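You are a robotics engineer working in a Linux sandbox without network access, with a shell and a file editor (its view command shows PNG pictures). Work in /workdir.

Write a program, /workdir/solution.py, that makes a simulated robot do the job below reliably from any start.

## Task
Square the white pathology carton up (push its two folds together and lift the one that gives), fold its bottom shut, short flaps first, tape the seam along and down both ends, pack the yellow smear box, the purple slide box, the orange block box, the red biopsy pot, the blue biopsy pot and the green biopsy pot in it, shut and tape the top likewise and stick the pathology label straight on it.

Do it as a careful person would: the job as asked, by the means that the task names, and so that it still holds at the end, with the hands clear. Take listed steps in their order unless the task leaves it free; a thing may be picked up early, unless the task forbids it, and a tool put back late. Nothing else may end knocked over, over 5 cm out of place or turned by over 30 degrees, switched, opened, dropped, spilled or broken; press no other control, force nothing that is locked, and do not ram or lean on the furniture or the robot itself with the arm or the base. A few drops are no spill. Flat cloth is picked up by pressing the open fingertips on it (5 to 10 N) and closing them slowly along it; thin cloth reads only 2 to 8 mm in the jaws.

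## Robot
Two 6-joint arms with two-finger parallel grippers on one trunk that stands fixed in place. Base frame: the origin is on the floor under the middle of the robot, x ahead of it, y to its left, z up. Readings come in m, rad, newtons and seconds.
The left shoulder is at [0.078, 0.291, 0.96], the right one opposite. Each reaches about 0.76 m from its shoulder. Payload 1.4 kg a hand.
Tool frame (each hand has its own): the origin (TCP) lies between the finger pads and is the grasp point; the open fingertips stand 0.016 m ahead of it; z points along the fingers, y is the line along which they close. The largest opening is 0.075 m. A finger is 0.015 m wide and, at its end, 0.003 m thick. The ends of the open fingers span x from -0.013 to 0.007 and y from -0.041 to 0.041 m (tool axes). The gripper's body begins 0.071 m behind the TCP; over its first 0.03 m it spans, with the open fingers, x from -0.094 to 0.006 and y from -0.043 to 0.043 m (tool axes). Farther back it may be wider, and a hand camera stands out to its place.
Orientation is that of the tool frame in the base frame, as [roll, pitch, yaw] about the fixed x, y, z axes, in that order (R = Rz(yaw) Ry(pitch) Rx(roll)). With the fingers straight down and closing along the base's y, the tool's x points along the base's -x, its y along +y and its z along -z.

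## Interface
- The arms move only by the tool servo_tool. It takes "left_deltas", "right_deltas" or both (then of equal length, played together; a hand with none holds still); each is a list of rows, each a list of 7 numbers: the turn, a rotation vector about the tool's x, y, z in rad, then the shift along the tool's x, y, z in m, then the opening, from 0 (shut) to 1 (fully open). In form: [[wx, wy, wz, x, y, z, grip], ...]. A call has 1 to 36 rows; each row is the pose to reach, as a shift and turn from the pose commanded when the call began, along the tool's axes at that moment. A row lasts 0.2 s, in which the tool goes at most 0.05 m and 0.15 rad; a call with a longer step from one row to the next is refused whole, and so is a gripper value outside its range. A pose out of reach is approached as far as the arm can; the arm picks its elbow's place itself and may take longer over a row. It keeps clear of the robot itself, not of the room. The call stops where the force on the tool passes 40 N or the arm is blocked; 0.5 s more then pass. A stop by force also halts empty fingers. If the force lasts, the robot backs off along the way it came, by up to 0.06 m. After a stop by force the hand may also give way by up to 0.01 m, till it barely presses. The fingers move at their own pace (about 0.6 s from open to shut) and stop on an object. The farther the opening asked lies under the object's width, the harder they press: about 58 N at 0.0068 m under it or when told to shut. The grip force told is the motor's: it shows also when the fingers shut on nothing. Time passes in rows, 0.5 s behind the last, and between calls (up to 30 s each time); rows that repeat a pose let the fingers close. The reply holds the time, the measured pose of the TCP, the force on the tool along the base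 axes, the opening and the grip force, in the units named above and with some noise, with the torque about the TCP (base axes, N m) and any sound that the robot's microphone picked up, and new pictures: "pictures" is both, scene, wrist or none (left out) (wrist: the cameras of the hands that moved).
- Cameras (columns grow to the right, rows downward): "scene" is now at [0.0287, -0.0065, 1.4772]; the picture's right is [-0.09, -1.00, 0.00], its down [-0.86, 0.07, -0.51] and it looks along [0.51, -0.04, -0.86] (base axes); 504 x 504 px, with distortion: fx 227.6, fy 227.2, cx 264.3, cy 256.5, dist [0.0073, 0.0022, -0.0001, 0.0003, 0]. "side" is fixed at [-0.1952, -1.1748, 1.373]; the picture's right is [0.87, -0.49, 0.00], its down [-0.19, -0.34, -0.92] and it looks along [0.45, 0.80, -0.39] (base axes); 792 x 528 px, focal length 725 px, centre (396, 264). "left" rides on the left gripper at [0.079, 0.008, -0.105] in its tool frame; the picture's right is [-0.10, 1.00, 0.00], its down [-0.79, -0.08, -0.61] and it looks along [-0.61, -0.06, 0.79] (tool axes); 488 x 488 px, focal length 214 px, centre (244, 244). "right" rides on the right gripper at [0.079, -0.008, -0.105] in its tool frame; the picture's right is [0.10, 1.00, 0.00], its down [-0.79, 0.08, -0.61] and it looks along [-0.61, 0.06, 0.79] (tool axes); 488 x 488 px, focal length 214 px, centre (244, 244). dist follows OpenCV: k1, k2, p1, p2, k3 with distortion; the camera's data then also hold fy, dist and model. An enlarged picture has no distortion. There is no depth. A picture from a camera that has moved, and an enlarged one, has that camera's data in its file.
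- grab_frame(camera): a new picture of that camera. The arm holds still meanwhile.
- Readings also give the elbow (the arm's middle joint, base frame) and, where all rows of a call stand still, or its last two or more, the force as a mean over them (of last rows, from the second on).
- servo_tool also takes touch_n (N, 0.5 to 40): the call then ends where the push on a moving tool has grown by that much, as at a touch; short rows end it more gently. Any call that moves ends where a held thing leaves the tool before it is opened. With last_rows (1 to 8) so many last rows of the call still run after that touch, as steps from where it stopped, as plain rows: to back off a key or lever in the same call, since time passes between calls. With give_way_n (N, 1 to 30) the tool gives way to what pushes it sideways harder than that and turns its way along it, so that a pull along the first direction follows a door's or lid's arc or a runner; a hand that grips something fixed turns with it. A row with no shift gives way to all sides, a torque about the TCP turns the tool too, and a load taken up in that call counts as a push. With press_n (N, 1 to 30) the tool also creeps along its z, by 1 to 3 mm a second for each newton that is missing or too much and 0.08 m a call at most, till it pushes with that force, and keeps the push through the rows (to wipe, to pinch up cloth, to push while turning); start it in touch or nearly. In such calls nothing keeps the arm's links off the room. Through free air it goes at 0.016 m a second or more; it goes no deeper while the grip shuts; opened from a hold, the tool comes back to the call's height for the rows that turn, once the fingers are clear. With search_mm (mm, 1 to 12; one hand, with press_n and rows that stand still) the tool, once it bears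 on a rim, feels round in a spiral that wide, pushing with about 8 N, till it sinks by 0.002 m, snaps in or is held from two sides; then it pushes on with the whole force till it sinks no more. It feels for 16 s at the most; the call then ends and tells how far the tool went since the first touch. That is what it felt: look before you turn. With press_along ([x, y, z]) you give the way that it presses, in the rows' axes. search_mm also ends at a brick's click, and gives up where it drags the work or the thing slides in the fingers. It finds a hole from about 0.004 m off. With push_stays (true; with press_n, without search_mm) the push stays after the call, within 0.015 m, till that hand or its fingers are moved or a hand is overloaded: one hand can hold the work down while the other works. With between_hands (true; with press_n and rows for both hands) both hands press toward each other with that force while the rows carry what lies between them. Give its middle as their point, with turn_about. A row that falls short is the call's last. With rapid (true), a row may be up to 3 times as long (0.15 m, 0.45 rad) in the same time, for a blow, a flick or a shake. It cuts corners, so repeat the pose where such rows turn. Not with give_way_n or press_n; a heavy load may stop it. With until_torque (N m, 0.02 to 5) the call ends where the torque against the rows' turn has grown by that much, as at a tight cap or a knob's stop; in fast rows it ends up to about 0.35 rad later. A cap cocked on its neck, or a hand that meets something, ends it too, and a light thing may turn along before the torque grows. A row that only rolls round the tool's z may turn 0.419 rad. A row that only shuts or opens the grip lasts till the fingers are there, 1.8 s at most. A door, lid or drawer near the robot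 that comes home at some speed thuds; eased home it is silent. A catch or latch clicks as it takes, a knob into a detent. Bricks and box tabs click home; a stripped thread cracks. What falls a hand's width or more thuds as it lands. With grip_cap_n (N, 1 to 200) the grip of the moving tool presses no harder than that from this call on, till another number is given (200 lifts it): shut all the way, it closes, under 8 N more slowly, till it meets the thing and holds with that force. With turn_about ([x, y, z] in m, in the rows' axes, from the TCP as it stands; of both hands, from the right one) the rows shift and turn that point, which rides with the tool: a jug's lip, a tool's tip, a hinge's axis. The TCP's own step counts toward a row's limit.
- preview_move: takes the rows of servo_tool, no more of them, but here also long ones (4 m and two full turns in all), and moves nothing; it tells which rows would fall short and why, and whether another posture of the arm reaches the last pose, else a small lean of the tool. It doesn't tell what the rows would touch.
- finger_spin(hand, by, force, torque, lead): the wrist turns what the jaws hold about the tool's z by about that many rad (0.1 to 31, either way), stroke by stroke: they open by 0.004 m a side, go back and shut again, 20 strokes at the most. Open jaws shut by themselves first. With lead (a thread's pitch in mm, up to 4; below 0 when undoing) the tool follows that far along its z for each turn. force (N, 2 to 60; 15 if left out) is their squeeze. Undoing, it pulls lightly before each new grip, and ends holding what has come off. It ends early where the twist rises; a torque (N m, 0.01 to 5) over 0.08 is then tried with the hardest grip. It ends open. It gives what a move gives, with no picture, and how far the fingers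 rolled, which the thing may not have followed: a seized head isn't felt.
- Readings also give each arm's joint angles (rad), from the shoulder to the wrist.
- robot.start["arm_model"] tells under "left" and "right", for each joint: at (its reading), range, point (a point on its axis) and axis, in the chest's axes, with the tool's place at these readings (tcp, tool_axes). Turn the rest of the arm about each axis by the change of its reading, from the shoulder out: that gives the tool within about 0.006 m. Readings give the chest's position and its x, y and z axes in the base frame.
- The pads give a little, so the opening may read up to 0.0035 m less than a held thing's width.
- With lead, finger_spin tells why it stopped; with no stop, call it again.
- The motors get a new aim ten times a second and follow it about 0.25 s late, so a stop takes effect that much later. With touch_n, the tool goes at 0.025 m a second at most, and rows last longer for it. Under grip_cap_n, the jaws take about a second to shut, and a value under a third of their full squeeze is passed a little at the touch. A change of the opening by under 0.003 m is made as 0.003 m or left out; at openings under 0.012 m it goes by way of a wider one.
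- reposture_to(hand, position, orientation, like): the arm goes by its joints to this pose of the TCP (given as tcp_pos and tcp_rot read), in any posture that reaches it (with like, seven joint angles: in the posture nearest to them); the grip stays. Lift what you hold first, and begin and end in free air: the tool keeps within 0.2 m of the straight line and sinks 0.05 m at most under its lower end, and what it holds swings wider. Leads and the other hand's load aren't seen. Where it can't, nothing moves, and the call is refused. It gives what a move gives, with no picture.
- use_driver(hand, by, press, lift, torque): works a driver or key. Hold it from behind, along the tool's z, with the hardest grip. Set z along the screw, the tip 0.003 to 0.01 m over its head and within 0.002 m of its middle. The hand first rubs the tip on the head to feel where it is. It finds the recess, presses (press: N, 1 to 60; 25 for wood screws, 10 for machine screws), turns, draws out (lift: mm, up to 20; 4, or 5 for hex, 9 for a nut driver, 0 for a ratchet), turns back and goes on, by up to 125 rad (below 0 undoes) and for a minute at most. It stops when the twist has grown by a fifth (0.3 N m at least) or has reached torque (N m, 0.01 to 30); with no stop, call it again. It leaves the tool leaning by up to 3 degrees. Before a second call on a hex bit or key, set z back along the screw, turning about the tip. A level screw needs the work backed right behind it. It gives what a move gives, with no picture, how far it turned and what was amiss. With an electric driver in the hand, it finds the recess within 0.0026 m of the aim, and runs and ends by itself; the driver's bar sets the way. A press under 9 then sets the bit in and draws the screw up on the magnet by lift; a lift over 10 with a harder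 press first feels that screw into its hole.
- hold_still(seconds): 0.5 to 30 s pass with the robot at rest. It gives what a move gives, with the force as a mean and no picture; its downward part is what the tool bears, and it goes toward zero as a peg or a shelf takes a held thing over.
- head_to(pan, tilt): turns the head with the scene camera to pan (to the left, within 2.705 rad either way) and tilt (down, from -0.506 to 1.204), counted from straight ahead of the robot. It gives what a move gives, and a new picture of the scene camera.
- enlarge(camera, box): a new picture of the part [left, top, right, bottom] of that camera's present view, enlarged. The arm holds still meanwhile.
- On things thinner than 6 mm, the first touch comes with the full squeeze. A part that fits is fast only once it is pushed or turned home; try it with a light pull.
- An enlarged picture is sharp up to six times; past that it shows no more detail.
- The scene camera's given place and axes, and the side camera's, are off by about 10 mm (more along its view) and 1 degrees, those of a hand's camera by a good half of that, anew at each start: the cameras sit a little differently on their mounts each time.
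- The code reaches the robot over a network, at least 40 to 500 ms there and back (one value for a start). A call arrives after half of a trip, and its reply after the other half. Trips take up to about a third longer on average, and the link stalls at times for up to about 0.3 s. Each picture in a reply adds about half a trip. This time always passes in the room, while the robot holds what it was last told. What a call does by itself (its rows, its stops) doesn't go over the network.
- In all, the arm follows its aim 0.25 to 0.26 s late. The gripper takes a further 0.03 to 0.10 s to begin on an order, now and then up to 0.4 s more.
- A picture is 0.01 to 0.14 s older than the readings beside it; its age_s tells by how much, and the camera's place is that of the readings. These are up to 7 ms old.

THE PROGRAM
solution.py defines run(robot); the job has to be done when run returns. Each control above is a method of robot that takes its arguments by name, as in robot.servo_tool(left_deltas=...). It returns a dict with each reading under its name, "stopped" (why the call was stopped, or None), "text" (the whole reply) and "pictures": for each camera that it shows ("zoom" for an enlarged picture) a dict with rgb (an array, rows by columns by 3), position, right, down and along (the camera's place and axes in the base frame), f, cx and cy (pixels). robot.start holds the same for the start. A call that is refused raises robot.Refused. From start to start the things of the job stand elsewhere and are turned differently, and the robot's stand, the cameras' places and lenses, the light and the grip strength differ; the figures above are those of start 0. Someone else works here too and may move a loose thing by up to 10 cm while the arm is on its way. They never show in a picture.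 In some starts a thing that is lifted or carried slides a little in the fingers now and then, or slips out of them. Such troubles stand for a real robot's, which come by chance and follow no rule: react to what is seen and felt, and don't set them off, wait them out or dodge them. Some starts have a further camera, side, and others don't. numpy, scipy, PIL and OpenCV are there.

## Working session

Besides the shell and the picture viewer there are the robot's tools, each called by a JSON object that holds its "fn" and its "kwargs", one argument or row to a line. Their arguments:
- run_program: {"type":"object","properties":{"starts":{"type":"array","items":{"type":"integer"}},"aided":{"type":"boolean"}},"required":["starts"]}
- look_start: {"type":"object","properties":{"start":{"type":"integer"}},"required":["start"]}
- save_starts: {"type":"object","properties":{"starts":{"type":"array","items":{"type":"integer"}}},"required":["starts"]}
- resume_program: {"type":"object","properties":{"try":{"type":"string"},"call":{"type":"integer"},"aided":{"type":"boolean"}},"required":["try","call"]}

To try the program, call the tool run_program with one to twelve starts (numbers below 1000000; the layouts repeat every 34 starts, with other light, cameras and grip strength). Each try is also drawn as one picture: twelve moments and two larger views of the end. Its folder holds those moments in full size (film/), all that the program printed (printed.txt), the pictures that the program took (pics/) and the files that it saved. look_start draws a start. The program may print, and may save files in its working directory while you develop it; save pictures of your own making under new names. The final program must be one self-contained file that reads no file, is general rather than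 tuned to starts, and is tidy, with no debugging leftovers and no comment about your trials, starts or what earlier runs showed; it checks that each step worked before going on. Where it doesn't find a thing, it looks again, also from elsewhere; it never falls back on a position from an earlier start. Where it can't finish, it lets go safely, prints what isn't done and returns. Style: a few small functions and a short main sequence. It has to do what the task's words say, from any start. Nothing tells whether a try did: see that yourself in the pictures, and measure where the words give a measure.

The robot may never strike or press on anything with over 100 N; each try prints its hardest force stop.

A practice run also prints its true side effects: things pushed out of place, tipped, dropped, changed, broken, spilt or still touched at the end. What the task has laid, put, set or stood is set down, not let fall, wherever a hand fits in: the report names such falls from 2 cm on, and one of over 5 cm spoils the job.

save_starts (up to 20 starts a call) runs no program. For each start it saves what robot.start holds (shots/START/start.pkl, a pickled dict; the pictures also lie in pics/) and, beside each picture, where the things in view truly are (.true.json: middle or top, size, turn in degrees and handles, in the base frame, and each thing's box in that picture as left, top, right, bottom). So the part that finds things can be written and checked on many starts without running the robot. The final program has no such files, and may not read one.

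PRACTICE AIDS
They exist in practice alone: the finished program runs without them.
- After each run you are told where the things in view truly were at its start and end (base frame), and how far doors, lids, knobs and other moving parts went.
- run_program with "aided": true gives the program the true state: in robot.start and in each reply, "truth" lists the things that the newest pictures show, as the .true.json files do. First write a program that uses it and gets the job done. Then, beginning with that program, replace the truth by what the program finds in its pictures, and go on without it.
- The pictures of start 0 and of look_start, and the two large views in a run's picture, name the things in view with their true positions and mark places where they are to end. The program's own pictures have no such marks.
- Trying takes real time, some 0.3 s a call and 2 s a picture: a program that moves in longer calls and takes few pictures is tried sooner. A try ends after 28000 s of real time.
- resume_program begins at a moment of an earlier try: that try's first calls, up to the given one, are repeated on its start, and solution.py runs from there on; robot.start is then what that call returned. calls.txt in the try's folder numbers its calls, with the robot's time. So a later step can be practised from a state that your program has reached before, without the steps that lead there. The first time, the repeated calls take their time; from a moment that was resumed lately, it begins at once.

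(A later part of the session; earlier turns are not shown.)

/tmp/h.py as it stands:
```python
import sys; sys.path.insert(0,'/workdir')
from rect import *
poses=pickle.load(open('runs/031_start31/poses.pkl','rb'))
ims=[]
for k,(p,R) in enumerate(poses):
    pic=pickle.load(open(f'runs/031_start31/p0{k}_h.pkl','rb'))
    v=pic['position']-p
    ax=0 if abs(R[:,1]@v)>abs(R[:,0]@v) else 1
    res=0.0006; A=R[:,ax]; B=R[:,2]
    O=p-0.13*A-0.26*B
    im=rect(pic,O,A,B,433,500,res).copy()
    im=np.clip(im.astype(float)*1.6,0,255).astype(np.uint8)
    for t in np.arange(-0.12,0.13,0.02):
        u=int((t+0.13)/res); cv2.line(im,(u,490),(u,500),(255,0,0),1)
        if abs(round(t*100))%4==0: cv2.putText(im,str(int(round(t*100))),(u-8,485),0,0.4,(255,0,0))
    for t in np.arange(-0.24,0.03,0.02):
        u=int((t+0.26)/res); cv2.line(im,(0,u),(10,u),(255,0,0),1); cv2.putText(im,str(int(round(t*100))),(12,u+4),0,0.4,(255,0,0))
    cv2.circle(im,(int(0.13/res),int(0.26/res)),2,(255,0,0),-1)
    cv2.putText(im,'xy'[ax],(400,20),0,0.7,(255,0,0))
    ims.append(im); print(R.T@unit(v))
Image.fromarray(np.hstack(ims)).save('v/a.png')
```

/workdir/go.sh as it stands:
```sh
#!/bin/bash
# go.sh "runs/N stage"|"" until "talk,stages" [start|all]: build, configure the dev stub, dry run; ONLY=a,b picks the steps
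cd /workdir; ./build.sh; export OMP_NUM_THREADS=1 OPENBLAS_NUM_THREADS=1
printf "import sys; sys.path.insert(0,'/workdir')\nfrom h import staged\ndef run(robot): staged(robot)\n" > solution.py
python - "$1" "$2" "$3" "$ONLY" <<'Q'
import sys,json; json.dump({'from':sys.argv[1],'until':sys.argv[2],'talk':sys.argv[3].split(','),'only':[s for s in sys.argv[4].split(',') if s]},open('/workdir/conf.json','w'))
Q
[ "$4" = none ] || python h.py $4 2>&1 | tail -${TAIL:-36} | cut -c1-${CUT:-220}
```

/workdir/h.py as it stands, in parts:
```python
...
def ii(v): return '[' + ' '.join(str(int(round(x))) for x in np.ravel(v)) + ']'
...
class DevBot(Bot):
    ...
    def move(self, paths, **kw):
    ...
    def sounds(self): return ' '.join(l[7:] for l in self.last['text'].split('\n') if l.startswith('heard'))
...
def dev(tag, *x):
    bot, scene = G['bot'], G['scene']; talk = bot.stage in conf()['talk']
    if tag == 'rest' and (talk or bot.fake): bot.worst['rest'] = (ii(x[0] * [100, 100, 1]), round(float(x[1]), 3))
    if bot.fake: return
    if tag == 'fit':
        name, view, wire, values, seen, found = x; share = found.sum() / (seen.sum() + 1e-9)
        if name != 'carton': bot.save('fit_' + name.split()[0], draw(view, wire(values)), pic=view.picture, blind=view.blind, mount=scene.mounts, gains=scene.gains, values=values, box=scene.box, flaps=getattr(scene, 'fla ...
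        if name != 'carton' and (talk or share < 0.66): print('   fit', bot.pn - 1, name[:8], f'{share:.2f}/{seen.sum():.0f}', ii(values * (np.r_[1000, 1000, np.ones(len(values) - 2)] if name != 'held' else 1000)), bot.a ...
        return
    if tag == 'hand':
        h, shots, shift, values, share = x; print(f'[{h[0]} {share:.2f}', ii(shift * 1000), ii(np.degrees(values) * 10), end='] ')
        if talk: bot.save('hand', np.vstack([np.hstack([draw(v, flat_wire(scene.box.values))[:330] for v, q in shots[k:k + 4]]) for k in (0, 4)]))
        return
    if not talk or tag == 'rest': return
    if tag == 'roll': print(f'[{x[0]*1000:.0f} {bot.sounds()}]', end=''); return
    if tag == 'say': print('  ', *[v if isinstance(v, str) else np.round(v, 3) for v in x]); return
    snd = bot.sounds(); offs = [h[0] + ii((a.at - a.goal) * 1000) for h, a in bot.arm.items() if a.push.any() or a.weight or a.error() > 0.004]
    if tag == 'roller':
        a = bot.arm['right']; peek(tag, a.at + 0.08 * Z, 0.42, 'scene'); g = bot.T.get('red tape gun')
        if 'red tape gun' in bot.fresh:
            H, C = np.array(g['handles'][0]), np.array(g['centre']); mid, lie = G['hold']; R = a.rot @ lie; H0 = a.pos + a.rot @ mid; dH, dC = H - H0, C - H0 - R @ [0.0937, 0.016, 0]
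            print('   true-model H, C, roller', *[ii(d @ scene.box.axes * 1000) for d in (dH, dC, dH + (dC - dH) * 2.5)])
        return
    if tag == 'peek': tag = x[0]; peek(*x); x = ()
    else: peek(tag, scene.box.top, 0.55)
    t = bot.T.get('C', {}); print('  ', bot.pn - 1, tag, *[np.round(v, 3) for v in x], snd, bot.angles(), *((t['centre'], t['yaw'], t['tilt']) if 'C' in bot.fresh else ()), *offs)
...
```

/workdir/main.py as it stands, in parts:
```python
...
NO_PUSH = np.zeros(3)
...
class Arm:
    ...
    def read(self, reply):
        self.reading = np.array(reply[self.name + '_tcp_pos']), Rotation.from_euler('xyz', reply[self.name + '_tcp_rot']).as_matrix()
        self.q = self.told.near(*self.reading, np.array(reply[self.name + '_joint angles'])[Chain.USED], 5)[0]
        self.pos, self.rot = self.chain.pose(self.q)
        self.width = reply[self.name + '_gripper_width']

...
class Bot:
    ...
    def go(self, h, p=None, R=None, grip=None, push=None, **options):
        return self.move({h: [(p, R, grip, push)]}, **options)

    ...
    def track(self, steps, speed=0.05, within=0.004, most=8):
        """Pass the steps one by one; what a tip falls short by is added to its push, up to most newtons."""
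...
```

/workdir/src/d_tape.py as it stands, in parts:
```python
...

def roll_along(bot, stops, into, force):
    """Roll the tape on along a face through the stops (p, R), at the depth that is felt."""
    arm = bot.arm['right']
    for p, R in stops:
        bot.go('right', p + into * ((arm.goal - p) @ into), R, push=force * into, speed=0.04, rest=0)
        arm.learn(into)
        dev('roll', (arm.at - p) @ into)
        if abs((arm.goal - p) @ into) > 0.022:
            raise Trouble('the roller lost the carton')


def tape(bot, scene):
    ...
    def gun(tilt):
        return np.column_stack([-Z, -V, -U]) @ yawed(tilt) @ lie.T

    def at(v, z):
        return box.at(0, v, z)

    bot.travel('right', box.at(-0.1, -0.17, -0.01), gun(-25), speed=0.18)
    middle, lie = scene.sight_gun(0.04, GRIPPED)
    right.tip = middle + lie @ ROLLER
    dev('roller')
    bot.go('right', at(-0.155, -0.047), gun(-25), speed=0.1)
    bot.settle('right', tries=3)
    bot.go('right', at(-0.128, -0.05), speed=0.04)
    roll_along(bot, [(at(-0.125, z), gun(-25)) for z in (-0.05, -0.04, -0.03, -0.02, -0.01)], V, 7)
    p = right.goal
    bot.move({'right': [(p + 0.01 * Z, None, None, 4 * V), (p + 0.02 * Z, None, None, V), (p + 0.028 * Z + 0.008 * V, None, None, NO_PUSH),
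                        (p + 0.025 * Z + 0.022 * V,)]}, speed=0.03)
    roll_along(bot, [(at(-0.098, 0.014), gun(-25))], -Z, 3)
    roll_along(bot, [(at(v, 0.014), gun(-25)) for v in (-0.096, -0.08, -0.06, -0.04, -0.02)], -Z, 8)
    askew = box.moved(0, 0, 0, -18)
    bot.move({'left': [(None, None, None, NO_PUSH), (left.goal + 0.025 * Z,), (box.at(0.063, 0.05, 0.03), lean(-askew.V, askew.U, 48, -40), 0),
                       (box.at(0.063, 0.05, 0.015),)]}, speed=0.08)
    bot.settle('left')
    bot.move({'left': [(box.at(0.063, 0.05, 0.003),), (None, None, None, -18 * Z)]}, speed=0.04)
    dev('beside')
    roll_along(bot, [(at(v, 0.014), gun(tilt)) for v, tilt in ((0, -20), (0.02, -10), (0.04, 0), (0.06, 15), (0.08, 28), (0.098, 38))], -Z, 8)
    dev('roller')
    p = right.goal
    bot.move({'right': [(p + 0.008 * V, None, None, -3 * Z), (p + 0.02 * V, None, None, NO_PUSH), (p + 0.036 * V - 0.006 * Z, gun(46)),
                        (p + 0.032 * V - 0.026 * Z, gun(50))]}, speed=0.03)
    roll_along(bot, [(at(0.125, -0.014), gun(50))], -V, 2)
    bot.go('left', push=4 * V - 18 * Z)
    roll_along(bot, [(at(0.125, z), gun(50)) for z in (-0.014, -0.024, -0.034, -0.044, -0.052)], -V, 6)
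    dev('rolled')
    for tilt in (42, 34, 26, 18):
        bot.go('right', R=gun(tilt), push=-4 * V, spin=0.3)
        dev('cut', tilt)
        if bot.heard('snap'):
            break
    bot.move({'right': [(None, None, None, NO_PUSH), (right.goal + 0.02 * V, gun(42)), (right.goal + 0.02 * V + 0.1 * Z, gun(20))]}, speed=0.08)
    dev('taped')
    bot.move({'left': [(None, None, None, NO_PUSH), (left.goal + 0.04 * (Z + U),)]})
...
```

{"fn": "resume_program", "kwargs": {
  "try": "runs/087_start31",
  "call": 293,
  "aided": true
}}

```text
start 31: the program ran to its end; ended at 654 s after 74 calls; force stops 0; side effects: lab carton back bottom is still touched; lab gun is still touched; picture: runs/088_start31/film.png
truly, at the start (base frame, m): white pathology carton middle [0.418, -0.034, 0.742], turned -77.0 degrees; yellow smear box middle [0.347, 0.215, 0.755], turned 24.0 degrees; white pathology carton inside top [0.375, -0.044, 0.818], turned -77.0 degrees; purple slide box middle [0.283, 0.373, 0.759], turned 25.0 degrees; orange block box middle [0.315, 0.294, 0.761], turned 18.0 degrees; red biopsy pot middle [0.371, 0.408, 0.765], turned 22.0 degrees; blue biopsy pot middle [0.403, 0.33, 0.765], turned 22.0 degrees; green biopsy pot middle [0.435, 0.251, 0.765], turned 22.0 degrees; pathology label middle [0.34, -0.571, 0.815], turned -72.0 degrees; specimen tray middle [0.352, 0.309, 0.746], turned 22.0 degrees; white pathology carton left bottom flap middle [0.328, -0.019, 0.748], turned to 0.0 degrees (shut 90.0, open 0.0); white pathology carton front bottom flap middle [0.332, -0.054, 0.742], turned to 0.0 degrees (shut 90.0, open 0.0); white pathology carton left wall middle [0.41, 0.0, 0.748], turned to 2.0 degrees (shut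 90.0, open 0.0); white pathology carton back bottom flap middle [0.366, -0.2, 0.751], turned to 0.0 degrees (shut 90.0, open 0.0); white pathology carton back wall middle [0.453, -0.18, 0.751], turned to 178.0 degrees (shut 90.0, open 0.0); white pathology carton left top flap middle [0.493, 0.02, 0.748], turned to 0.0 degrees (shut 90.0, open 0.0)
truly, at the end (base frame, m): white pathology carton middle [0.469, -0.106, 0.866], turned -34.0 degrees; yellow smear box middle [0.347, 0.215, 0.755], turned 24.0 degrees; white pathology carton inside top [0.512, -0.042, 0.911], turned -34.0 degrees; purple slide box middle [0.283, 0.373, 0.759], turned 25.0 degrees; orange block box middle [0.315, 0.294, 0.761], turned 18.0 degrees; red biopsy pot middle [0.371, 0.408, 0.765], turned 22.0 degrees; blue biopsy pot middle [0.403, 0.33, 0.765], turned 22.0 degrees; green biopsy pot middle [0.435, 0.251, 0.765], turned 22.0 degrees; pathology label middle [0.34, -0.571, 0.815], turned -72.0 degrees; white pathology carton left bottom flap middle [0.451, -0.002, 0.913], turned to 90.0 degrees (shut 90.0, open 0.0); white pathology carton back bottom flap middle [0.536, -0.012, 0.917], turned to 90.3 degrees (shut 90.0, open 0.0); red tape gun middle [0.376, 0.051, 1.054], turned -35.0 degrees; white pathology carton back wall middle [0.557, 0.02, 0.866], turned to 91.3 degrees (shut 90.0, open 0.0); white pathology carton left wall middle [0.42, 0.02, 0.866], turned to 88.7 degrees (shut 90.0, open 0.0); white pathology carton front bottom flap middle [0.49, -0.074, 0.917], turned to 90.3 degrees (shut 90.0, open 0.0); white pathology carton right bottom flap middle [0.574, -0.083, 0.913], turned to 90.0 degrees (shut 90.0, open 0.0)
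truly, parts that move: white pathology carton left bottom flap turns from 90 (shut) to 0 (open) degrees: 0 at the start, 0 to 96.2 on the way, 90 at the end; white pathology carton front bottom flap turns from 90 (shut) to 0 (open) degrees: 0 at the start, -1.1 to 90.3 on the way, 90.3 at the end; white pathology carton left wall turns from 90 (shut) to 0 (open) degrees: 2 at the start, 2 to 92.5 on the way, 88.7 at the end; white pathology carton back bottom flap turns from 90 (shut) to 0 (open) degrees: 0 at the start, -0.8 to 90.3 on the way, 90.3 at the end; white pathology carton back wall turns from 90 (shut) to 0 (open) degrees: 178 at the start, 87.5 to 178 on the way, 91.3 at the end; white pathology carton left top flap turns from 90 (shut) to 0 (open) degrees: 0 at the start, 0 to 0 on the way, 0 at the end; white pathology carton right bottom flap turns from 90 (shut) to 0 (open) degrees: 76.4 at the start, 76.4 to 90 on the way, 90 at the end; white pathology carton right wall turns from 90 (shut) to 0 (open) degrees: 87.3 at the start, 87.3 to 92.5 on the way, 88.6 at the end
   fit 0 carton2 0.85/325 [510 -40 55 1 41 84 46 86] bbf=43 bw=91 fbf=46 lbf=88 ltf=0 lw=89 rbf=88
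   fit 1 carton2 0.86/279 [511 -40 55 0 47 81 46 -9] bbf=43 bw=91 fbf=46 lbf=88 ltf=0 lw=89 rbf=88 rw=89
   2 held  bbf=90 bw=91 fbf=90 lbf=90 ltf=0 lw=89 rbf=90 [0.467, -0.105, 0.866] -34.0 90 l[-4 3 -10] r[-4 3 -5]
   fit 3 carton2 0.94/266 [509 -42 56 0 89 93 89 42] bbf=90 bw=91 fbf=90 ftf=1 lbf=90 ltf=0 lw=89 rbf=90
   fit 4 tape gun 0.83/150 [301 -395 54] 
   fit 5 tape gun 0.97/118 [299 -393 54] 
   fit 6 tape gun 0.92/118 [299 -393 54] 
   fit 7 tape gun 0.81/150 [301 -395 55] 
   fit 8 held 0.93/73 [3 0 2 -11 -4 0] 
   true-model H, C, roller [0 -1 5] [0 1 6] [0 3 7]
[-2 ][-1 rip][-1 rip][-1 ][-1 rip][4 ][7 rip][7 ][7 rip][7 rip][7 rip]   10 beside  bbf=90 bw=91 fbf=90 lbf=90 lw=89 rbf=90 [0.467, -0.105, 0.866] -34.0 90 l[-2 0 -3] r[-2 0 0]
[7 rip][7 rip][6 rip][5 rip][3 ][3 rip]   true-model H, C, roller [0 10 2] [1 9 3] [1 7 3]
[11 ][62 ]FAIL tape tape:1365 roll_alo:1321 the roller lost the carton call 367
```

```bash
cd /workdir; python - <<'E'
p='src/d_tape.py'; s=open(p).read()
s=s.replace("dev('roll', (arm.at - p) @ into)","dev('roll', arm.at - p)")
a=s.index("    dev('roller')\n    p = right.goal\n    bot.move({'right': [(p + 0.008 * V"); b=s.index("    dev('rolled')")
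s=s[:a]+"""    p = right.goal
    bot.move({'right': [(p + 0.008 * V, None, None, -3 * Z), (p + 0.02 * V, None, None, NO_PUSH), (p + 0.036 * V - 0.006 * Z, gun(46))]}, speed=0.03)
    bot.track([{'right': (p + 0.034 * V - 0.032 * Z, gun(50), None, NO_PUSH)}], speed=0.03, within=0.003, most=3)
    dev('roll', right.at - right.goal)
    dev('say', right.push, (p - box.top) @ box.axes)
    down = (right.goal - box.top)[2]
    bot.go('left', push=4 * V - 18 * Z)
    roll_along(bot, [(at(0.125, down), gun(50))], -V, 2, -1.5 * Z)
    roll_along(bot, [(at(0.125, down - z), gun(50)) for z in (0, 0.01, 0.02, 0.03, 0.04)], -V, 6, -1.5 * Z)
"""+s[b:]
s=s.replace("def roll_along(bot, stops, into, force):","def roll_along(bot, stops, into, force, drag=NO_PUSH):").replace("push=force * into, speed=0.04","push=force * into + drag, speed=0.04")
open(p,'w').write(s)
p='h.py'; s=open(p).read()
s=s.replace("print(f'[{x[0]*1000:.0f} {bot.sounds()}]', end='')","print(ii(x[0] @ scene.box.axes * 1000) + bot.sounds()[:4], end='')")
open(p,'w').write(s)
E
./go.sh "runs/087_start31 longs" tape2 "tape" 31 | grep tape; ./go.sh "runs/087_start31 longs" tape "tape" none
```

```text
== tape detour=1.2@lay_gun:1275 lgap=0.031@tape:1365 lslack=0.555@tape:1376 rgap=0.025@tape:1360 rslack=0.257@lay_gun:1279 0.9s
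== tape2 detour=1.0@hold_shu:1195 lgap=0.047@tape:1365 lslack=0.547@tape:1376 rgap=0.028@roll_alo:1317 rslack=0.257@lay_gun:1279 0.7s
```

{"fn": "resume_program", "kwargs": {
  "try": "runs/087_start31",
  "call": 293,
  "aided": true
}}

```text
start 31: the program ran to its end; ended at 604 s after 44 calls; force stops 0; side effects: lab carton back bottom is still touched; lab carton front bottom is still touched; lab gun is still touched; lab gun does not stay where it was left; picture: runs/089_start31/film.png
truly, at the start (base frame, m): white pathology carton middle [0.418, -0.034, 0.742], turned -77.0 degrees; yellow smear box middle [0.347, 0.215, 0.755], turned 24.0 degrees; white pathology carton inside top [0.375, -0.044, 0.818], turned -77.0 degrees; purple slide box middle [0.283, 0.373, 0.759], turned 25.0 degrees; orange block box middle [0.315, 0.294, 0.761], turned 18.0 degrees; red biopsy pot middle [0.371, 0.408, 0.765], turned 22.0 degrees; blue biopsy pot middle [0.403, 0.33, 0.765], turned 22.0 degrees; green biopsy pot middle [0.435, 0.251, 0.765], turned 22.0 degrees; pathology label middle [0.34, -0.571, 0.815], turned -72.0 degrees; specimen tray middle [0.352, 0.309, 0.746], turned 22.0 degrees; white pathology carton left bottom flap middle [0.328, -0.019, 0.748], turned to 0.0 degrees (shut 90.0, open 0.0); white pathology carton front bottom flap middle [0.332, -0.054, 0.742], turned to 0.0 degrees (shut 90.0, open 0.0); white pathology carton left wall middle [0.41, 0.0, 0.748], turned to 2.0 degrees (shut 90.0, open 0.0); white pathology carton back bottom flap middle [0.366, -0.2, 0.751], turned to 0.0 degrees (shut 90.0, open 0.0); white pathology carton back wall middle [0.453, -0.18, 0.751], turned to 178.0 degrees (shut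 90.0, open 0.0); white pathology carton left top flap middle [0.493, 0.02, 0.748], turned to 0.0 degrees (shut 90.0, open 0.0)
truly, at the end (base frame, m): white pathology carton middle [0.466, -0.108, 0.866], turned -34.0 degrees; yellow smear box middle [0.347, 0.215, 0.755], turned 24.0 degrees; white pathology carton inside top [0.509, -0.044, 0.911], turned -34.0 degrees; purple slide box middle [0.283, 0.373, 0.759], turned 25.0 degrees; orange block box middle [0.315, 0.294, 0.761], turned 18.0 degrees; red biopsy pot middle [0.371, 0.408, 0.765], turned 22.0 degrees; blue biopsy pot middle [0.403, 0.33, 0.765], turned 22.0 degrees; green biopsy pot middle [0.435, 0.251, 0.765], turned 22.0 degrees; pathology label middle [0.34, -0.571, 0.815], turned -72.0 degrees; white pathology carton left bottom flap middle [0.448, -0.004, 0.913], turned to 90.0 degrees (shut 90.0, open 0.0); red tape gun middle [0.676, -0.271, 1.03], turned 133.0 degrees; white pathology carton left wall middle [0.417, 0.018, 0.866], turned to 89.0 degrees (shut 90.0, open 0.0); white pathology carton front bottom flap middle [0.487, -0.076, 0.917], turned to 89.8 degrees (shut 90.0, open 0.0); white pathology carton back bottom flap middle [0.532, -0.013, 0.917], turned to 90.3 degrees (shut 90.0, open 0.0); white pathology carton back wall middle [0.554, 0.018, 0.866], turned to 91.0 degrees (shut 90.0, open 0.0); white pathology carton right bottom flap middle [0.571, -0.085, 0.913], turned to 90.0 degrees (shut 90.0, open 0.0)
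truly, parts that move: white pathology carton left bottom flap turns from 90 (shut) to 0 (open) degrees: 0 at the start, 0 to 90 on the way, 90 at the end; white pathology carton front bottom flap turns from 90 (shut) to 0 (open) degrees: 0 at the start, 0 to 89.8 on the way, 89.8 at the end; white pathology carton left wall turns from 90 (shut) to 0 (open) degrees: 2 at the start, 2 to 89 on the way, 89 at the end; white pathology carton back bottom flap turns from 90 (shut) to 0 (open) degrees: 0 at the start, 0 to 90.3 on the way, 90.3 at the end; white pathology carton back wall turns from 90 (shut) to 0 (open) degrees: 178 at the start, 91 to 178 on the way, 91 at the end; white pathology carton left top flap turns from 90 (shut) to 0 (open) degrees: 0 at the start, 0 to 0 on the way, 0 at the end; white pathology carton right bottom flap turns from 90 (shut) to 0 (open) degrees: 87.7 at the start, 87.7 to 90 on the way, 90 at the end
   fit 0 carton2 0.86/323 [510 -40 55 1 41 85 46 86] bbf=43 bw=91 fbf=46 lbf=88 ltf=0 lw=89 rbf=88
   fit 1 carton2 0.89/281 [511 -40 55 0 47 81 46 -18] bbf=43 bw=91 fbf=46 lbf=88 ltf=0 lw=89 rbf=88
   2 held  bbf=90 bw=91 fbf=90 lbf=90 ltf=0 lw=89 rbf=90 [0.466, -0.108, 0.866] -34.0 90 l[-8 -1 -7] r[-4 3 -5]
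   fit 3 carton2 0.92/252 [507 -44 56 0 87 93 85 42] bbf=90 bw=91 fbf=90 lbf=90 ltf=0 lw=89 rbf=90
   fit 4 tape gun 0.83/150 [301 -395 54] 
   fit 5 tape gun 0.97/117 [299 -393 54] 
   fit 6 tape gun 0.94/118 [299 -393 54] 
   fit 7 tape gun 0.85/150 [301 -395 54] 
   fit 8 held 0.83/81 [-1 0 2 -7 102 -3] 
   true-model H, C, roller [1 1 1] [1 3 2] [0 5 3]
FAIL tape tape:1343 the right hand cannot reach [ 0.635 -0.13   0.87 ] call 337
```

```bash
cd /workdir && ls && wc -l src/*.py h.py && cat src/a_motion.py
```

```text
__pycache__
body.py
build.sh
cnt
collect.py
conf.json
dev.py
dry.sh
e1.py
e2.py
e3.py
e4.py
e5.py
e6.py
fake
go.sh
h.py
kin.py
lay.py
main.py
mkfake.py
mot.py
off.py
old_src7
old_src8
pics
rect.py
resume.txt
runs
s1.py
s2.py
s3.py
s4.py
s5.py
sheet.sh
sheetn.sh
shots
solution.py
src
start0
t1.py
t10.py
t11.py
t12.py
t13.py
t14.py
t15.py
t16.py
t17.py
t18.py
t2.py
t3.py
t4.py
t5.py
t6.py
t7.py
t8.py
t9.py
tools_m.py
use.sh
v
vt.py
  390 src/a_motion.py
  150 src/b_eyes.py
  423 src/b_scene.py
  273 src/c_job.py
  142 src/d_tape.py
   19 src/z_main.py
  157 h.py
 1554 total
"""Squares a flat carton up, shuts and tapes its bottom, packs it, shuts and tapes its top and labels it."""
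import copy

import cv2
import numpy as np
from scipy.optimize import least_squares
from scipy.spatial.transform import Rotation

HANDS = ('left', 'right')
ENDS = (('left', 1), ('right', -1))
TABLE = 0.74
Z = np.array([0., 0., 1.])
NO_PUSH = np.zeros(3)


class Trouble(Exception):
    """A step did not work."""


# ---------------------------------------------------------------- geometry

def sind(a):
    return np.sin(np.radians(a))


def cosd(a):
    return np.cos(np.radians(a))


def unit(v):
    return np.asarray(v, float) / np.linalg.norm(v)


def bearing(v):
    return np.degrees(np.arctan2(v[1], v[0]))


def wrap(a, period=360):
    return (a + period / 2) % period - period / 2


def turn(v):
    return Rotation.from_rotvec(v).as_matrix()


def turn_of(R):
    return Rotation.from_matrix(R).as_rotvec()


def yawed(a):
    return turn(np.radians(a) * Z)


def frame(z, x):
    z = unit(z)
    x = unit(x - z * (x @ z))
    return np.column_stack([x, np.cross(z, x), z])


def lean(ahead, side, pitch, tilt=0):
    """Tool frame that points down, pitched toward ahead and tilted toward side, with its camera behind."""
    return frame(sind(pitch) * ahead + cosd(pitch) * (sind(tilt) * side - cosd(tilt) * Z), -ahead)


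def beads(*segments):
    """Spheres (x, y, z, radius) along segments (start, end, radius)."""
    rows = [np.r_[p, r] for a, b, r in segments
            for p in np.linspace(a, b, 2 + int(np.linalg.norm(np.subtract(b, a)) / max(r, 0.012)))]
    return np.array(rows).reshape(-1, 4)


def distance(points, block):
    """Signed distance of points from a block (centre, axes, half sizes)."""
    centre, axes, half = block
    d = np.abs((points - centre) @ axes) - half
    return np.linalg.norm(np.maximum(d, 0), axis=-1) + np.minimum(d.max(-1), 0)


# ---------------------------------------------------------------- arms

class Chain:
    """Kinematics of one arm."""
    USED = [0, 1, 3, 4, 5, 6]

    def __init__(self, start, name):
        model, chest = start['arm_model'][name], np.array(start['chest position'])
        self.zero = np.array(model['at'])[self.USED]
        self.low, self.high = np.array(model['range'])[self.USED].T
        self.points = np.array(model['point'])[self.USED] + chest
        self.axes = np.array([unit(a) for a in np.array(model['axis'])[self.USED]])
        self.cross = np.array([np.cross(np.eye(3), a) for a in self.axes])
        self.tcp = np.array(model['tcp']) + chest
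        self.tool = Rotation.from_matrix(np.array(model['tool_axes']).T).as_matrix()

    def links(self, q):
        """Tool place and frame, joint places and joint axes, for one posture or many."""
        d = (np.asarray(q) - self.zero)[..., None, None]
        turns = np.eye(3) + np.sin(d) * self.cross + (1 - np.cos(d)) * (self.cross @ self.cross)
        R, t = np.broadcast_to(np.eye(3), d.shape[:-3] + (3, 3)), 0
        points, axes = [], []
        for k, (p, a) in enumerate(zip(self.points, self.axes)):
            points.append(R @ p + t)
            axes.append(R @ a)
            R = R @ turns[..., k, :, :]
            t = points[-1] - R @ p
        return R @ self.tcp + t, R @ self.tool, np.stack(points, -2), np.stack(axes, -2)

    def pose(self, q):
        return self.links(q)[:2]

    def jacobian(self, q):
        p, _, points, axes = self.links(q)
        return np.vstack([np.cross(axes, p - points).T, axes.T])

    def near(self, p, R, q, rounds=40):
        """The posture next to q that comes nearest to the pose, and by how much it misses."""
        for _ in range(rounds):
            p0, R0, points, axes = self.links(q)
            miss = np.r_[p - p0, 0.2 * turn_of(R @ R0.T)]
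            if np.linalg.norm(miss) < 1e-5:
                break
            J = np.vstack([np.cross(axes, p0 - points).T, 0.2 * axes.T])
            step = J.T @ np.linalg.solve(J @ J.T + 1e-4 * np.eye(6), miss)
            q = np.clip(q + step * min(1, 0.4 / np.abs(step).max()), self.low, self.high)
        return q, np.linalg.norm(miss)

    def solve(self, p, R):
        """A posture for the pose, or None."""
        facing = np.radians(bearing(p - R @ [0.044, 0, 0.15] - self.points[0])) * self.axes[0][2]
        for roll in (0, -1.6, 1.6):
            q, miss = self.near(p, R, np.array([facing, 0.4, 1.4, 0.6, 1.57, roll]), 25)
            if miss < 5e-4:
                return q

    def slack(self, q):
        return np.minimum(q - self.low, self.high - q).min()


class Arm:
    """One arm: where its tip is wanted, how hard it is to push, and the command that makes the soft joints do so.
    told is the arm as its readings and commands have it; chain is the arm with its joints' offsets allowed for."""
    STIFFNESS = np.array([80., 80., 80., 10., 10., 10.])
    FRICTION = np.array([0.005, 0.015, 0.016, 0.02, 0.019, 0.017])
    PALM = beads(*[((x, -0.028, -0.086), (x, 0.028, -0.086), 0.017) for x in (-0.079, -0.044, -0.009)],
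                 ((-0.044, 0, -0.125), (-0.044, 0, -0.17), 0.036),
                 ((0.085, 0, -0.108), (0.085, 0, -0.108), 0.022), ((0.085, 0, -0.108), (-0.01, 0, -0.14), 0.008))
    FINGER = beads(((0.004, 0.001, 0.014), (0.002, 0.007, -0.015), 0.003), ((0.002, 0.007, -0.015), (-0.004, 0.015, -0.06), 0.009),
                   ((-0.011, 0.001, 0.014), (-0.036, 0.005, -0.017), 0.003), ((-0.036, 0.005, -0.017), (-0.083, 0.008, -0.056), 0.006),
                   ((-0.02, 0.015, -0.035), (-0.055, 0.015, -0.058), 0.01))

    def __init__(self, name, start):
        self.name = name
        self.told, self.chain = Chain(start, name), Chain(start, name)
        self.grip = 1.0
        self.tip = np.zeros(3)
        self.drop()
        self.read(start)
        self.restart()

    def read(self, reply):
        self.reading = np.array(reply[self.name + '_tcp_pos']), Rotation.from_euler('xyz', reply[self.name + '_tcp_rot']).as_matrix()
        self.q = self.told.near(*self.reading, np.array(reply[self.name + '_joint angles'])[Chain.USED], 5)[0]
        self.pos, self.rot = self.chain.pose(self.q)
        self.width = reply[self.name + '_gripper_width']

    def restart(self):
        self.p, self.R, self.sent = self.pos, self.rot, self.reading
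        self.wanted = self.asked = self.q
        self.push, self.way, self.bend = NO_PUSH, np.zeros(6), np.zeros(6)

    def correct(self, offsets):
        self.chain.zero = self.told.zero - offsets
        (self.pos, self.rot), (self.p, self.R) = self.chain.pose(self.q), self.chain.pose(self.wanted)

    def take(self, weight, centre, shape):
        self.weight, self.centre, self.cargo = weight, np.asarray(centre, float), shape

    def drop(self):
        self.take(0.0, NO_PUSH, beads())

    @property
    def at(self):
        return self.pos + self.rot @ self.tip

    @property
    def goal(self):
        return self.p + self.R @ self.tip

    def error(self):
        return np.linalg.norm(self.at - self.goal) + 0.1 * np.linalg.norm(turn_of(self.rot @ self.R.T))

    def posture(self, p, R):
        return self.chain.solve(p - R @ self.tip, R)

    def command(self):
        self.asked = np.clip(self.wanted + self.way * self.FRICTION + self.bend, self.chain.low + 0.01, self.chain.high - 0.01)
        return (*self.told.pose(self.asked), self.grip)

    def aim(self, q, grip, push):
        self.way = np.where(np.abs(q - self.wanted) > 3e-4, np.sign(q - self.wanted), self.way)
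        self.p, self.R = self.chain.pose(q)
        self.wanted, self.grip, self.push = q, grip, push
        lift = self.weight * Z
        twist = np.cross(self.R @ self.centre, lift) + np.cross(self.R @ self.tip, push)
        self.bend = self.chain.jacobian(q).T @ np.r_[push + lift, twist] / self.STIFFNESS
        return self.command()

    def reach(self, p, R, grip, push):
        q, miss = self.chain.near(p - R @ self.tip, R, self.wanted)
        if miss > 0.006:
            raise Trouble(f'the {self.name} hand cannot reach {np.round(p, 3)}')
        return self.aim(q, grip, push)

    def learn(self, normal=None):
        """Put what is left of the error down to the command; in touch with a face, take the face's place as felt."""
        if normal is not None:
            self.p = self.p + normal * ((self.at - self.goal) @ normal)
            self.wanted = self.chain.near(self.p, self.R, self.wanted)[0]
        error = self.wanted - self.q
        self.sent = self.told.pose(self.asked - error)
        self.way = np.where(np.abs(error) > 0.15 * self.FRICTION, np.sign(error), self.way)
        return self.command()

    def body(self, q, grip=None):
        """Centres and radii of spheres that cover the hand, its load and the arm; the upper arm's come last."""
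        p, R, points, _ = self.chain.links(q)
        finger = self.FINGER + [0, 0.0375 * (self.grip if grip is None else grip), 0, 0]
        hand = np.vstack([finger, finger * [1, -1, 1, 1], self.PALM, self.cargo])
        centres, radii = [p[..., None, :] + hand[:, :3] @ np.swapaxes(R, -1, -2)], [hand[:, 3]]
        for k, count, radius in ((3, 3, 0.046), (2, 7, 0.042), (1, 6, 0.04)):
            t = np.linspace(0, 1, count)[:, None]
            centres.append(points[..., k + 1, None, :] * (1 - t) + points[..., k, None, :] * t)
            radii.append(np.full(count, radius))
        return np.concatenate(centres, -2), np.concatenate(radii)


class Bot:
    """Both arms, and the things that their free moves go round."""

    def __init__(self, robot):
        self.robot, self.last = robot, robot.start
        self.arm = {h: Arm(h, robot.start) for h in HANDS}
        level = np.eye(3)
        self.things = {'table': ([0.7, 0, TABLE - 0.1], level, [0.53, 1.2, 0.1]),
                       'platform': ([0.0426, 0, 0.819], level, [0.1216, 0.4354, 0.035]),
                       'mast': ([-0.02, 0, 1.2], level, [0.07, 0.07, 0.4]), 'head': ([0, 0, 1.5], level, [0.13, 0.13, 0.13])}

    def call(self, name, **arguments):
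        reply = getattr(self.robot, name)(**arguments)
        if 'left_tcp_pos' in reply:
            self.last = reply
            for arm in self.arm.values():
                arm.read(reply)
        return reply

    def heard(self, sound):
        return any(line.startswith('heard') and sound in line for line in self.last['text'].split('\n'))

    def play(self, rows, **options):
        """Send rows of commanded poses (p, R, grip), in as many calls as they need."""
        done, total = 0, max(map(len, rows.values()))
        while done < total:
            deltas = {}
            for h, poses in rows.items():
                p0, R0 = self.arm[h].sent
                deltas[h] = np.array([[*turn_of(R0.T @ R), *(R0.T @ (p - p0)), g] for p, R, g in poses[done:done + 36]])
            n = min(1 + np.argmax(np.r_[np.linalg.norm(d[:-1, :3], axis=1) > 1.8, True]) for d in deltas.values())
            reply = self.call('servo_tool', rapid=True, **{h + '_deltas': d[:n].tolist() for h, d in deltas.items()}, **options)
            done += n
            for h in rows:
                self.arm[h].sent = rows[h][done - 1][:2]
                if reply['stopped']:
                    self.arm[h].restart()
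            if reply['stopped']:
                return False
        return True

    def move(self, paths, speed=0.15, spin=0.6, rest=1, **options):
        """paths: hand -> waypoints (p, R, grip, push), None or left out for unchanged, passed in step by the hands."""
        rows = {h: [] for h in paths}
        for k in range(max(map(len, paths.values()))):
            legs, n = {}, 1
            for h, way in paths.items():
                arm = self.arm[h]
                now = (arm.goal, arm.R, arm.grip, arm.push)
                p, R, grip, push = [a if b is None else b for a, b in zip(now, (*way[min(k, len(way) - 1)], None, None, None))]
                legs[h] = now, p - now[0], turn_of(arm.R.T @ R), grip, push - arm.push
                n = max(n, *(np.linalg.norm(legs[h][i]) / most for i, most in ((1, 0.2 * speed), (2, 0.2 * spin), (4, 2))))
            n = int(np.ceil(n - 1e-6))
            for h, (now, shift, twist, grip, more) in legs.items():
                rows[h] += [self.arm[h].reach(now[0] + shift * t, now[1] @ turn(twist * t), grip, now[3] + more * t)
                            for t in np.arange(1, n + 1) / n]
        return self.play({h: r + r[-1:] * rest for h, r in rows.items()}, **options)

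    def go(self, h, p=None, R=None, grip=None, push=None, **options):
        return self.move({h: [(p, R, grip, push)]}, **options)

    def both(self, steps, **options):
        return self.move({h: [step[h] for step in steps] for h in steps[0]}, **options)

    def use(self, tip):
        for arm in self.arm.values():
            arm.tip = tip

    def settle(self, *hands, within=0.002, tries=2):
        for _ in range(tries):
            off = [h for h in hands or HANDS if self.arm[h].error() > within]
            if any(self.arm[h].error() > 0.07 for h in off):
                raise Trouble('a hand is held up')
            if off:
                self.play({h: [self.arm[h].learn()] * 2 for h in off})

    def track(self, steps, speed=0.05, within=0.004, most=8):
        """Pass the steps one by one; what a tip falls short by is added to its push, up to most newtons."""
        extra = {h: NO_PUSH for h in steps[0]}
        for step in steps:
            for _ in range(3):
                self.move({h: [(p, R, g, push + extra[h])] for h, (p, R, g, push) in step.items()}, speed=speed, rest=0)
                short = {h: self.arm[h].goal - self.arm[h].at for h in step}
                for h in step:
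                    more = extra[h] + 180 * short[h]
                    extra[h] = more * most / max(np.linalg.norm(more), most)
                if max(map(np.linalg.norm, short.values())) < within:
                    break

    def clearance(self, h, q, grip=None, but=()):
        """The least gap between an arm in these postures and the things, the other arm and its own shoulder."""
        arm, other = self.arm[h], self.arm[HANDS[h == 'left']]
        centres, radii = arm.body(q, grip)
        gaps = [(distance(centres, block) - radii)[..., :-6].min(-1) for name, block in self.things.items() if name not in but]
        for mine, places, sizes in ((slice(None), *other.body(other.wanted)),
                                    (slice(-16), arm.chain.points[1] - np.outer([0, 0.05, 0.1], Z), 0.035)):
            squares = (centres[..., mine, :] ** 2).sum(-1)[..., None] + (places ** 2).sum(-1) - 2 * centres[..., mine, :] @ places.T
            gaps.append((np.sqrt(np.abs(squares)) - radii[mine, None] - sizes).min((-1, -2)) - 0.015)
        return np.min(gaps, axis=0)

    def route(self, h, goal, grip, but):
        """Postures from the present one to the goal, by way of two others where the straight way is not clear."""
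        arm, chance = self.arm[h], np.random.default_rng(0)
        ends = np.array([arm.wanted, goal])
        room = self.clearance(h, ends, grip, but)

        def judged(middle):
            corners = np.vstack([ends[0], middle, ends[1]])
            way = np.vstack([np.linspace(a, b, 2 + int(np.abs(b - a).max() / 0.04))[1:] for a, b in zip(corners, corners[1:])])
            wanted = np.min([np.abs(way - q).max(1) * 0.06 + r - 0.004 for q, r in zip(ends, room)], axis=0).clip(None, 0.03)
            lack = (wanted - self.clearance(h, way, grip, but)).clip(0)
            cost = 80 * np.linalg.norm(lack) + np.linalg.norm(np.diff(corners, axis=0), axis=1).sum()
            return cost, (lack / np.maximum(wanted, 0.006)).max(), middle, way

        def raised(up, back):
            return np.array([arm.chain.near(p + up * Z - back * R[:, 2], R, q, 8)[0] for q, p, R in zip(ends, *arm.chain.pose(ends))])

        best = judged(np.linspace(*ends, 4)[1:3])
        if best[1] > 0.1:
            best = min([best] + [judged(raised(up, back)) for up in (0, 0.04, 0.08, 0.14) for back in (0, 0.05)], key=lambda way: way[0])
        for k in range(500):
            if best[1] < 0.1 + k / 1000:
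                return best[3]
            trial = best[2] + chance.normal(0, chance.choice([0.04, 0.1, 0.25]), 6) * chance.choice([[1, 0], [0, 1], [1, 1]])[:, None]
            best = min(best, judged(np.clip(trial, arm.chain.low + 0.08, arm.chain.high - 0.08)), key=lambda way: way[0])
        raise Trouble(f'the {h} hand finds no free way')

    def travel(self, h, p, R, grip=None, speed=0.35, but=()):
        """Move a hand's tip through free air to a pose."""
        arm = self.arm[h]
        grip = arm.grip if grip is None else grip
        goal = arm.posture(p, R)
        if goal is None:
            raise Trouble(f'the {h} hand cannot reach {np.round(p, 3)}')
        way = np.vstack([arm.wanted, self.route(h, goal, max(grip, arm.grip), but)])
        places, frames = arm.chain.pose(way)
        twists = Rotation.from_matrix(frames[1:] @ frames[:-1].transpose(0, 2, 1)).magnitude()
        lengths = np.max([np.linalg.norm(np.diff(places, axis=0), axis=1), 0.28 * twists, 0.28 * np.abs(np.diff(way, axis=0)).max(1)], axis=0)
        along = np.r_[0, np.cumsum(lengths + 1e-6)]
        n = 2 + int(1.3 * along[-1] / (0.2 * speed))
        t = np.arange(1, n + 1) / n
        marks = along[-1] * (0.5 * t + 0.25 * (1 - np.cos(np.pi * t)))
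        rows = [arm.aim(q, grip, NO_PUSH) for q in np.column_stack([np.interp(marks, along, joint) for joint in way.T])]
        if not self.play({h: rows + rows[-1:]}):
            raise Trouble(f'the {h} hand was stopped on its way')

    def park(self, *hands):
        """Put hands aside, out of the head camera's view of the table; if none are named, those that are free."""
        for h, side in ENDS:
            arm, out = self.arm[h], yawed(55 * side)
            place = np.array([0.25, 0.57 * side, 1.0])
            if (h in hands or not (hands or arm.weight or arm.push.any())) and np.linalg.norm(arm.p - place) > 0.01:
                R = lean(out[:, 0], out[:, 1], 15)
                self.travel(h, place + R @ arm.tip, R)
```

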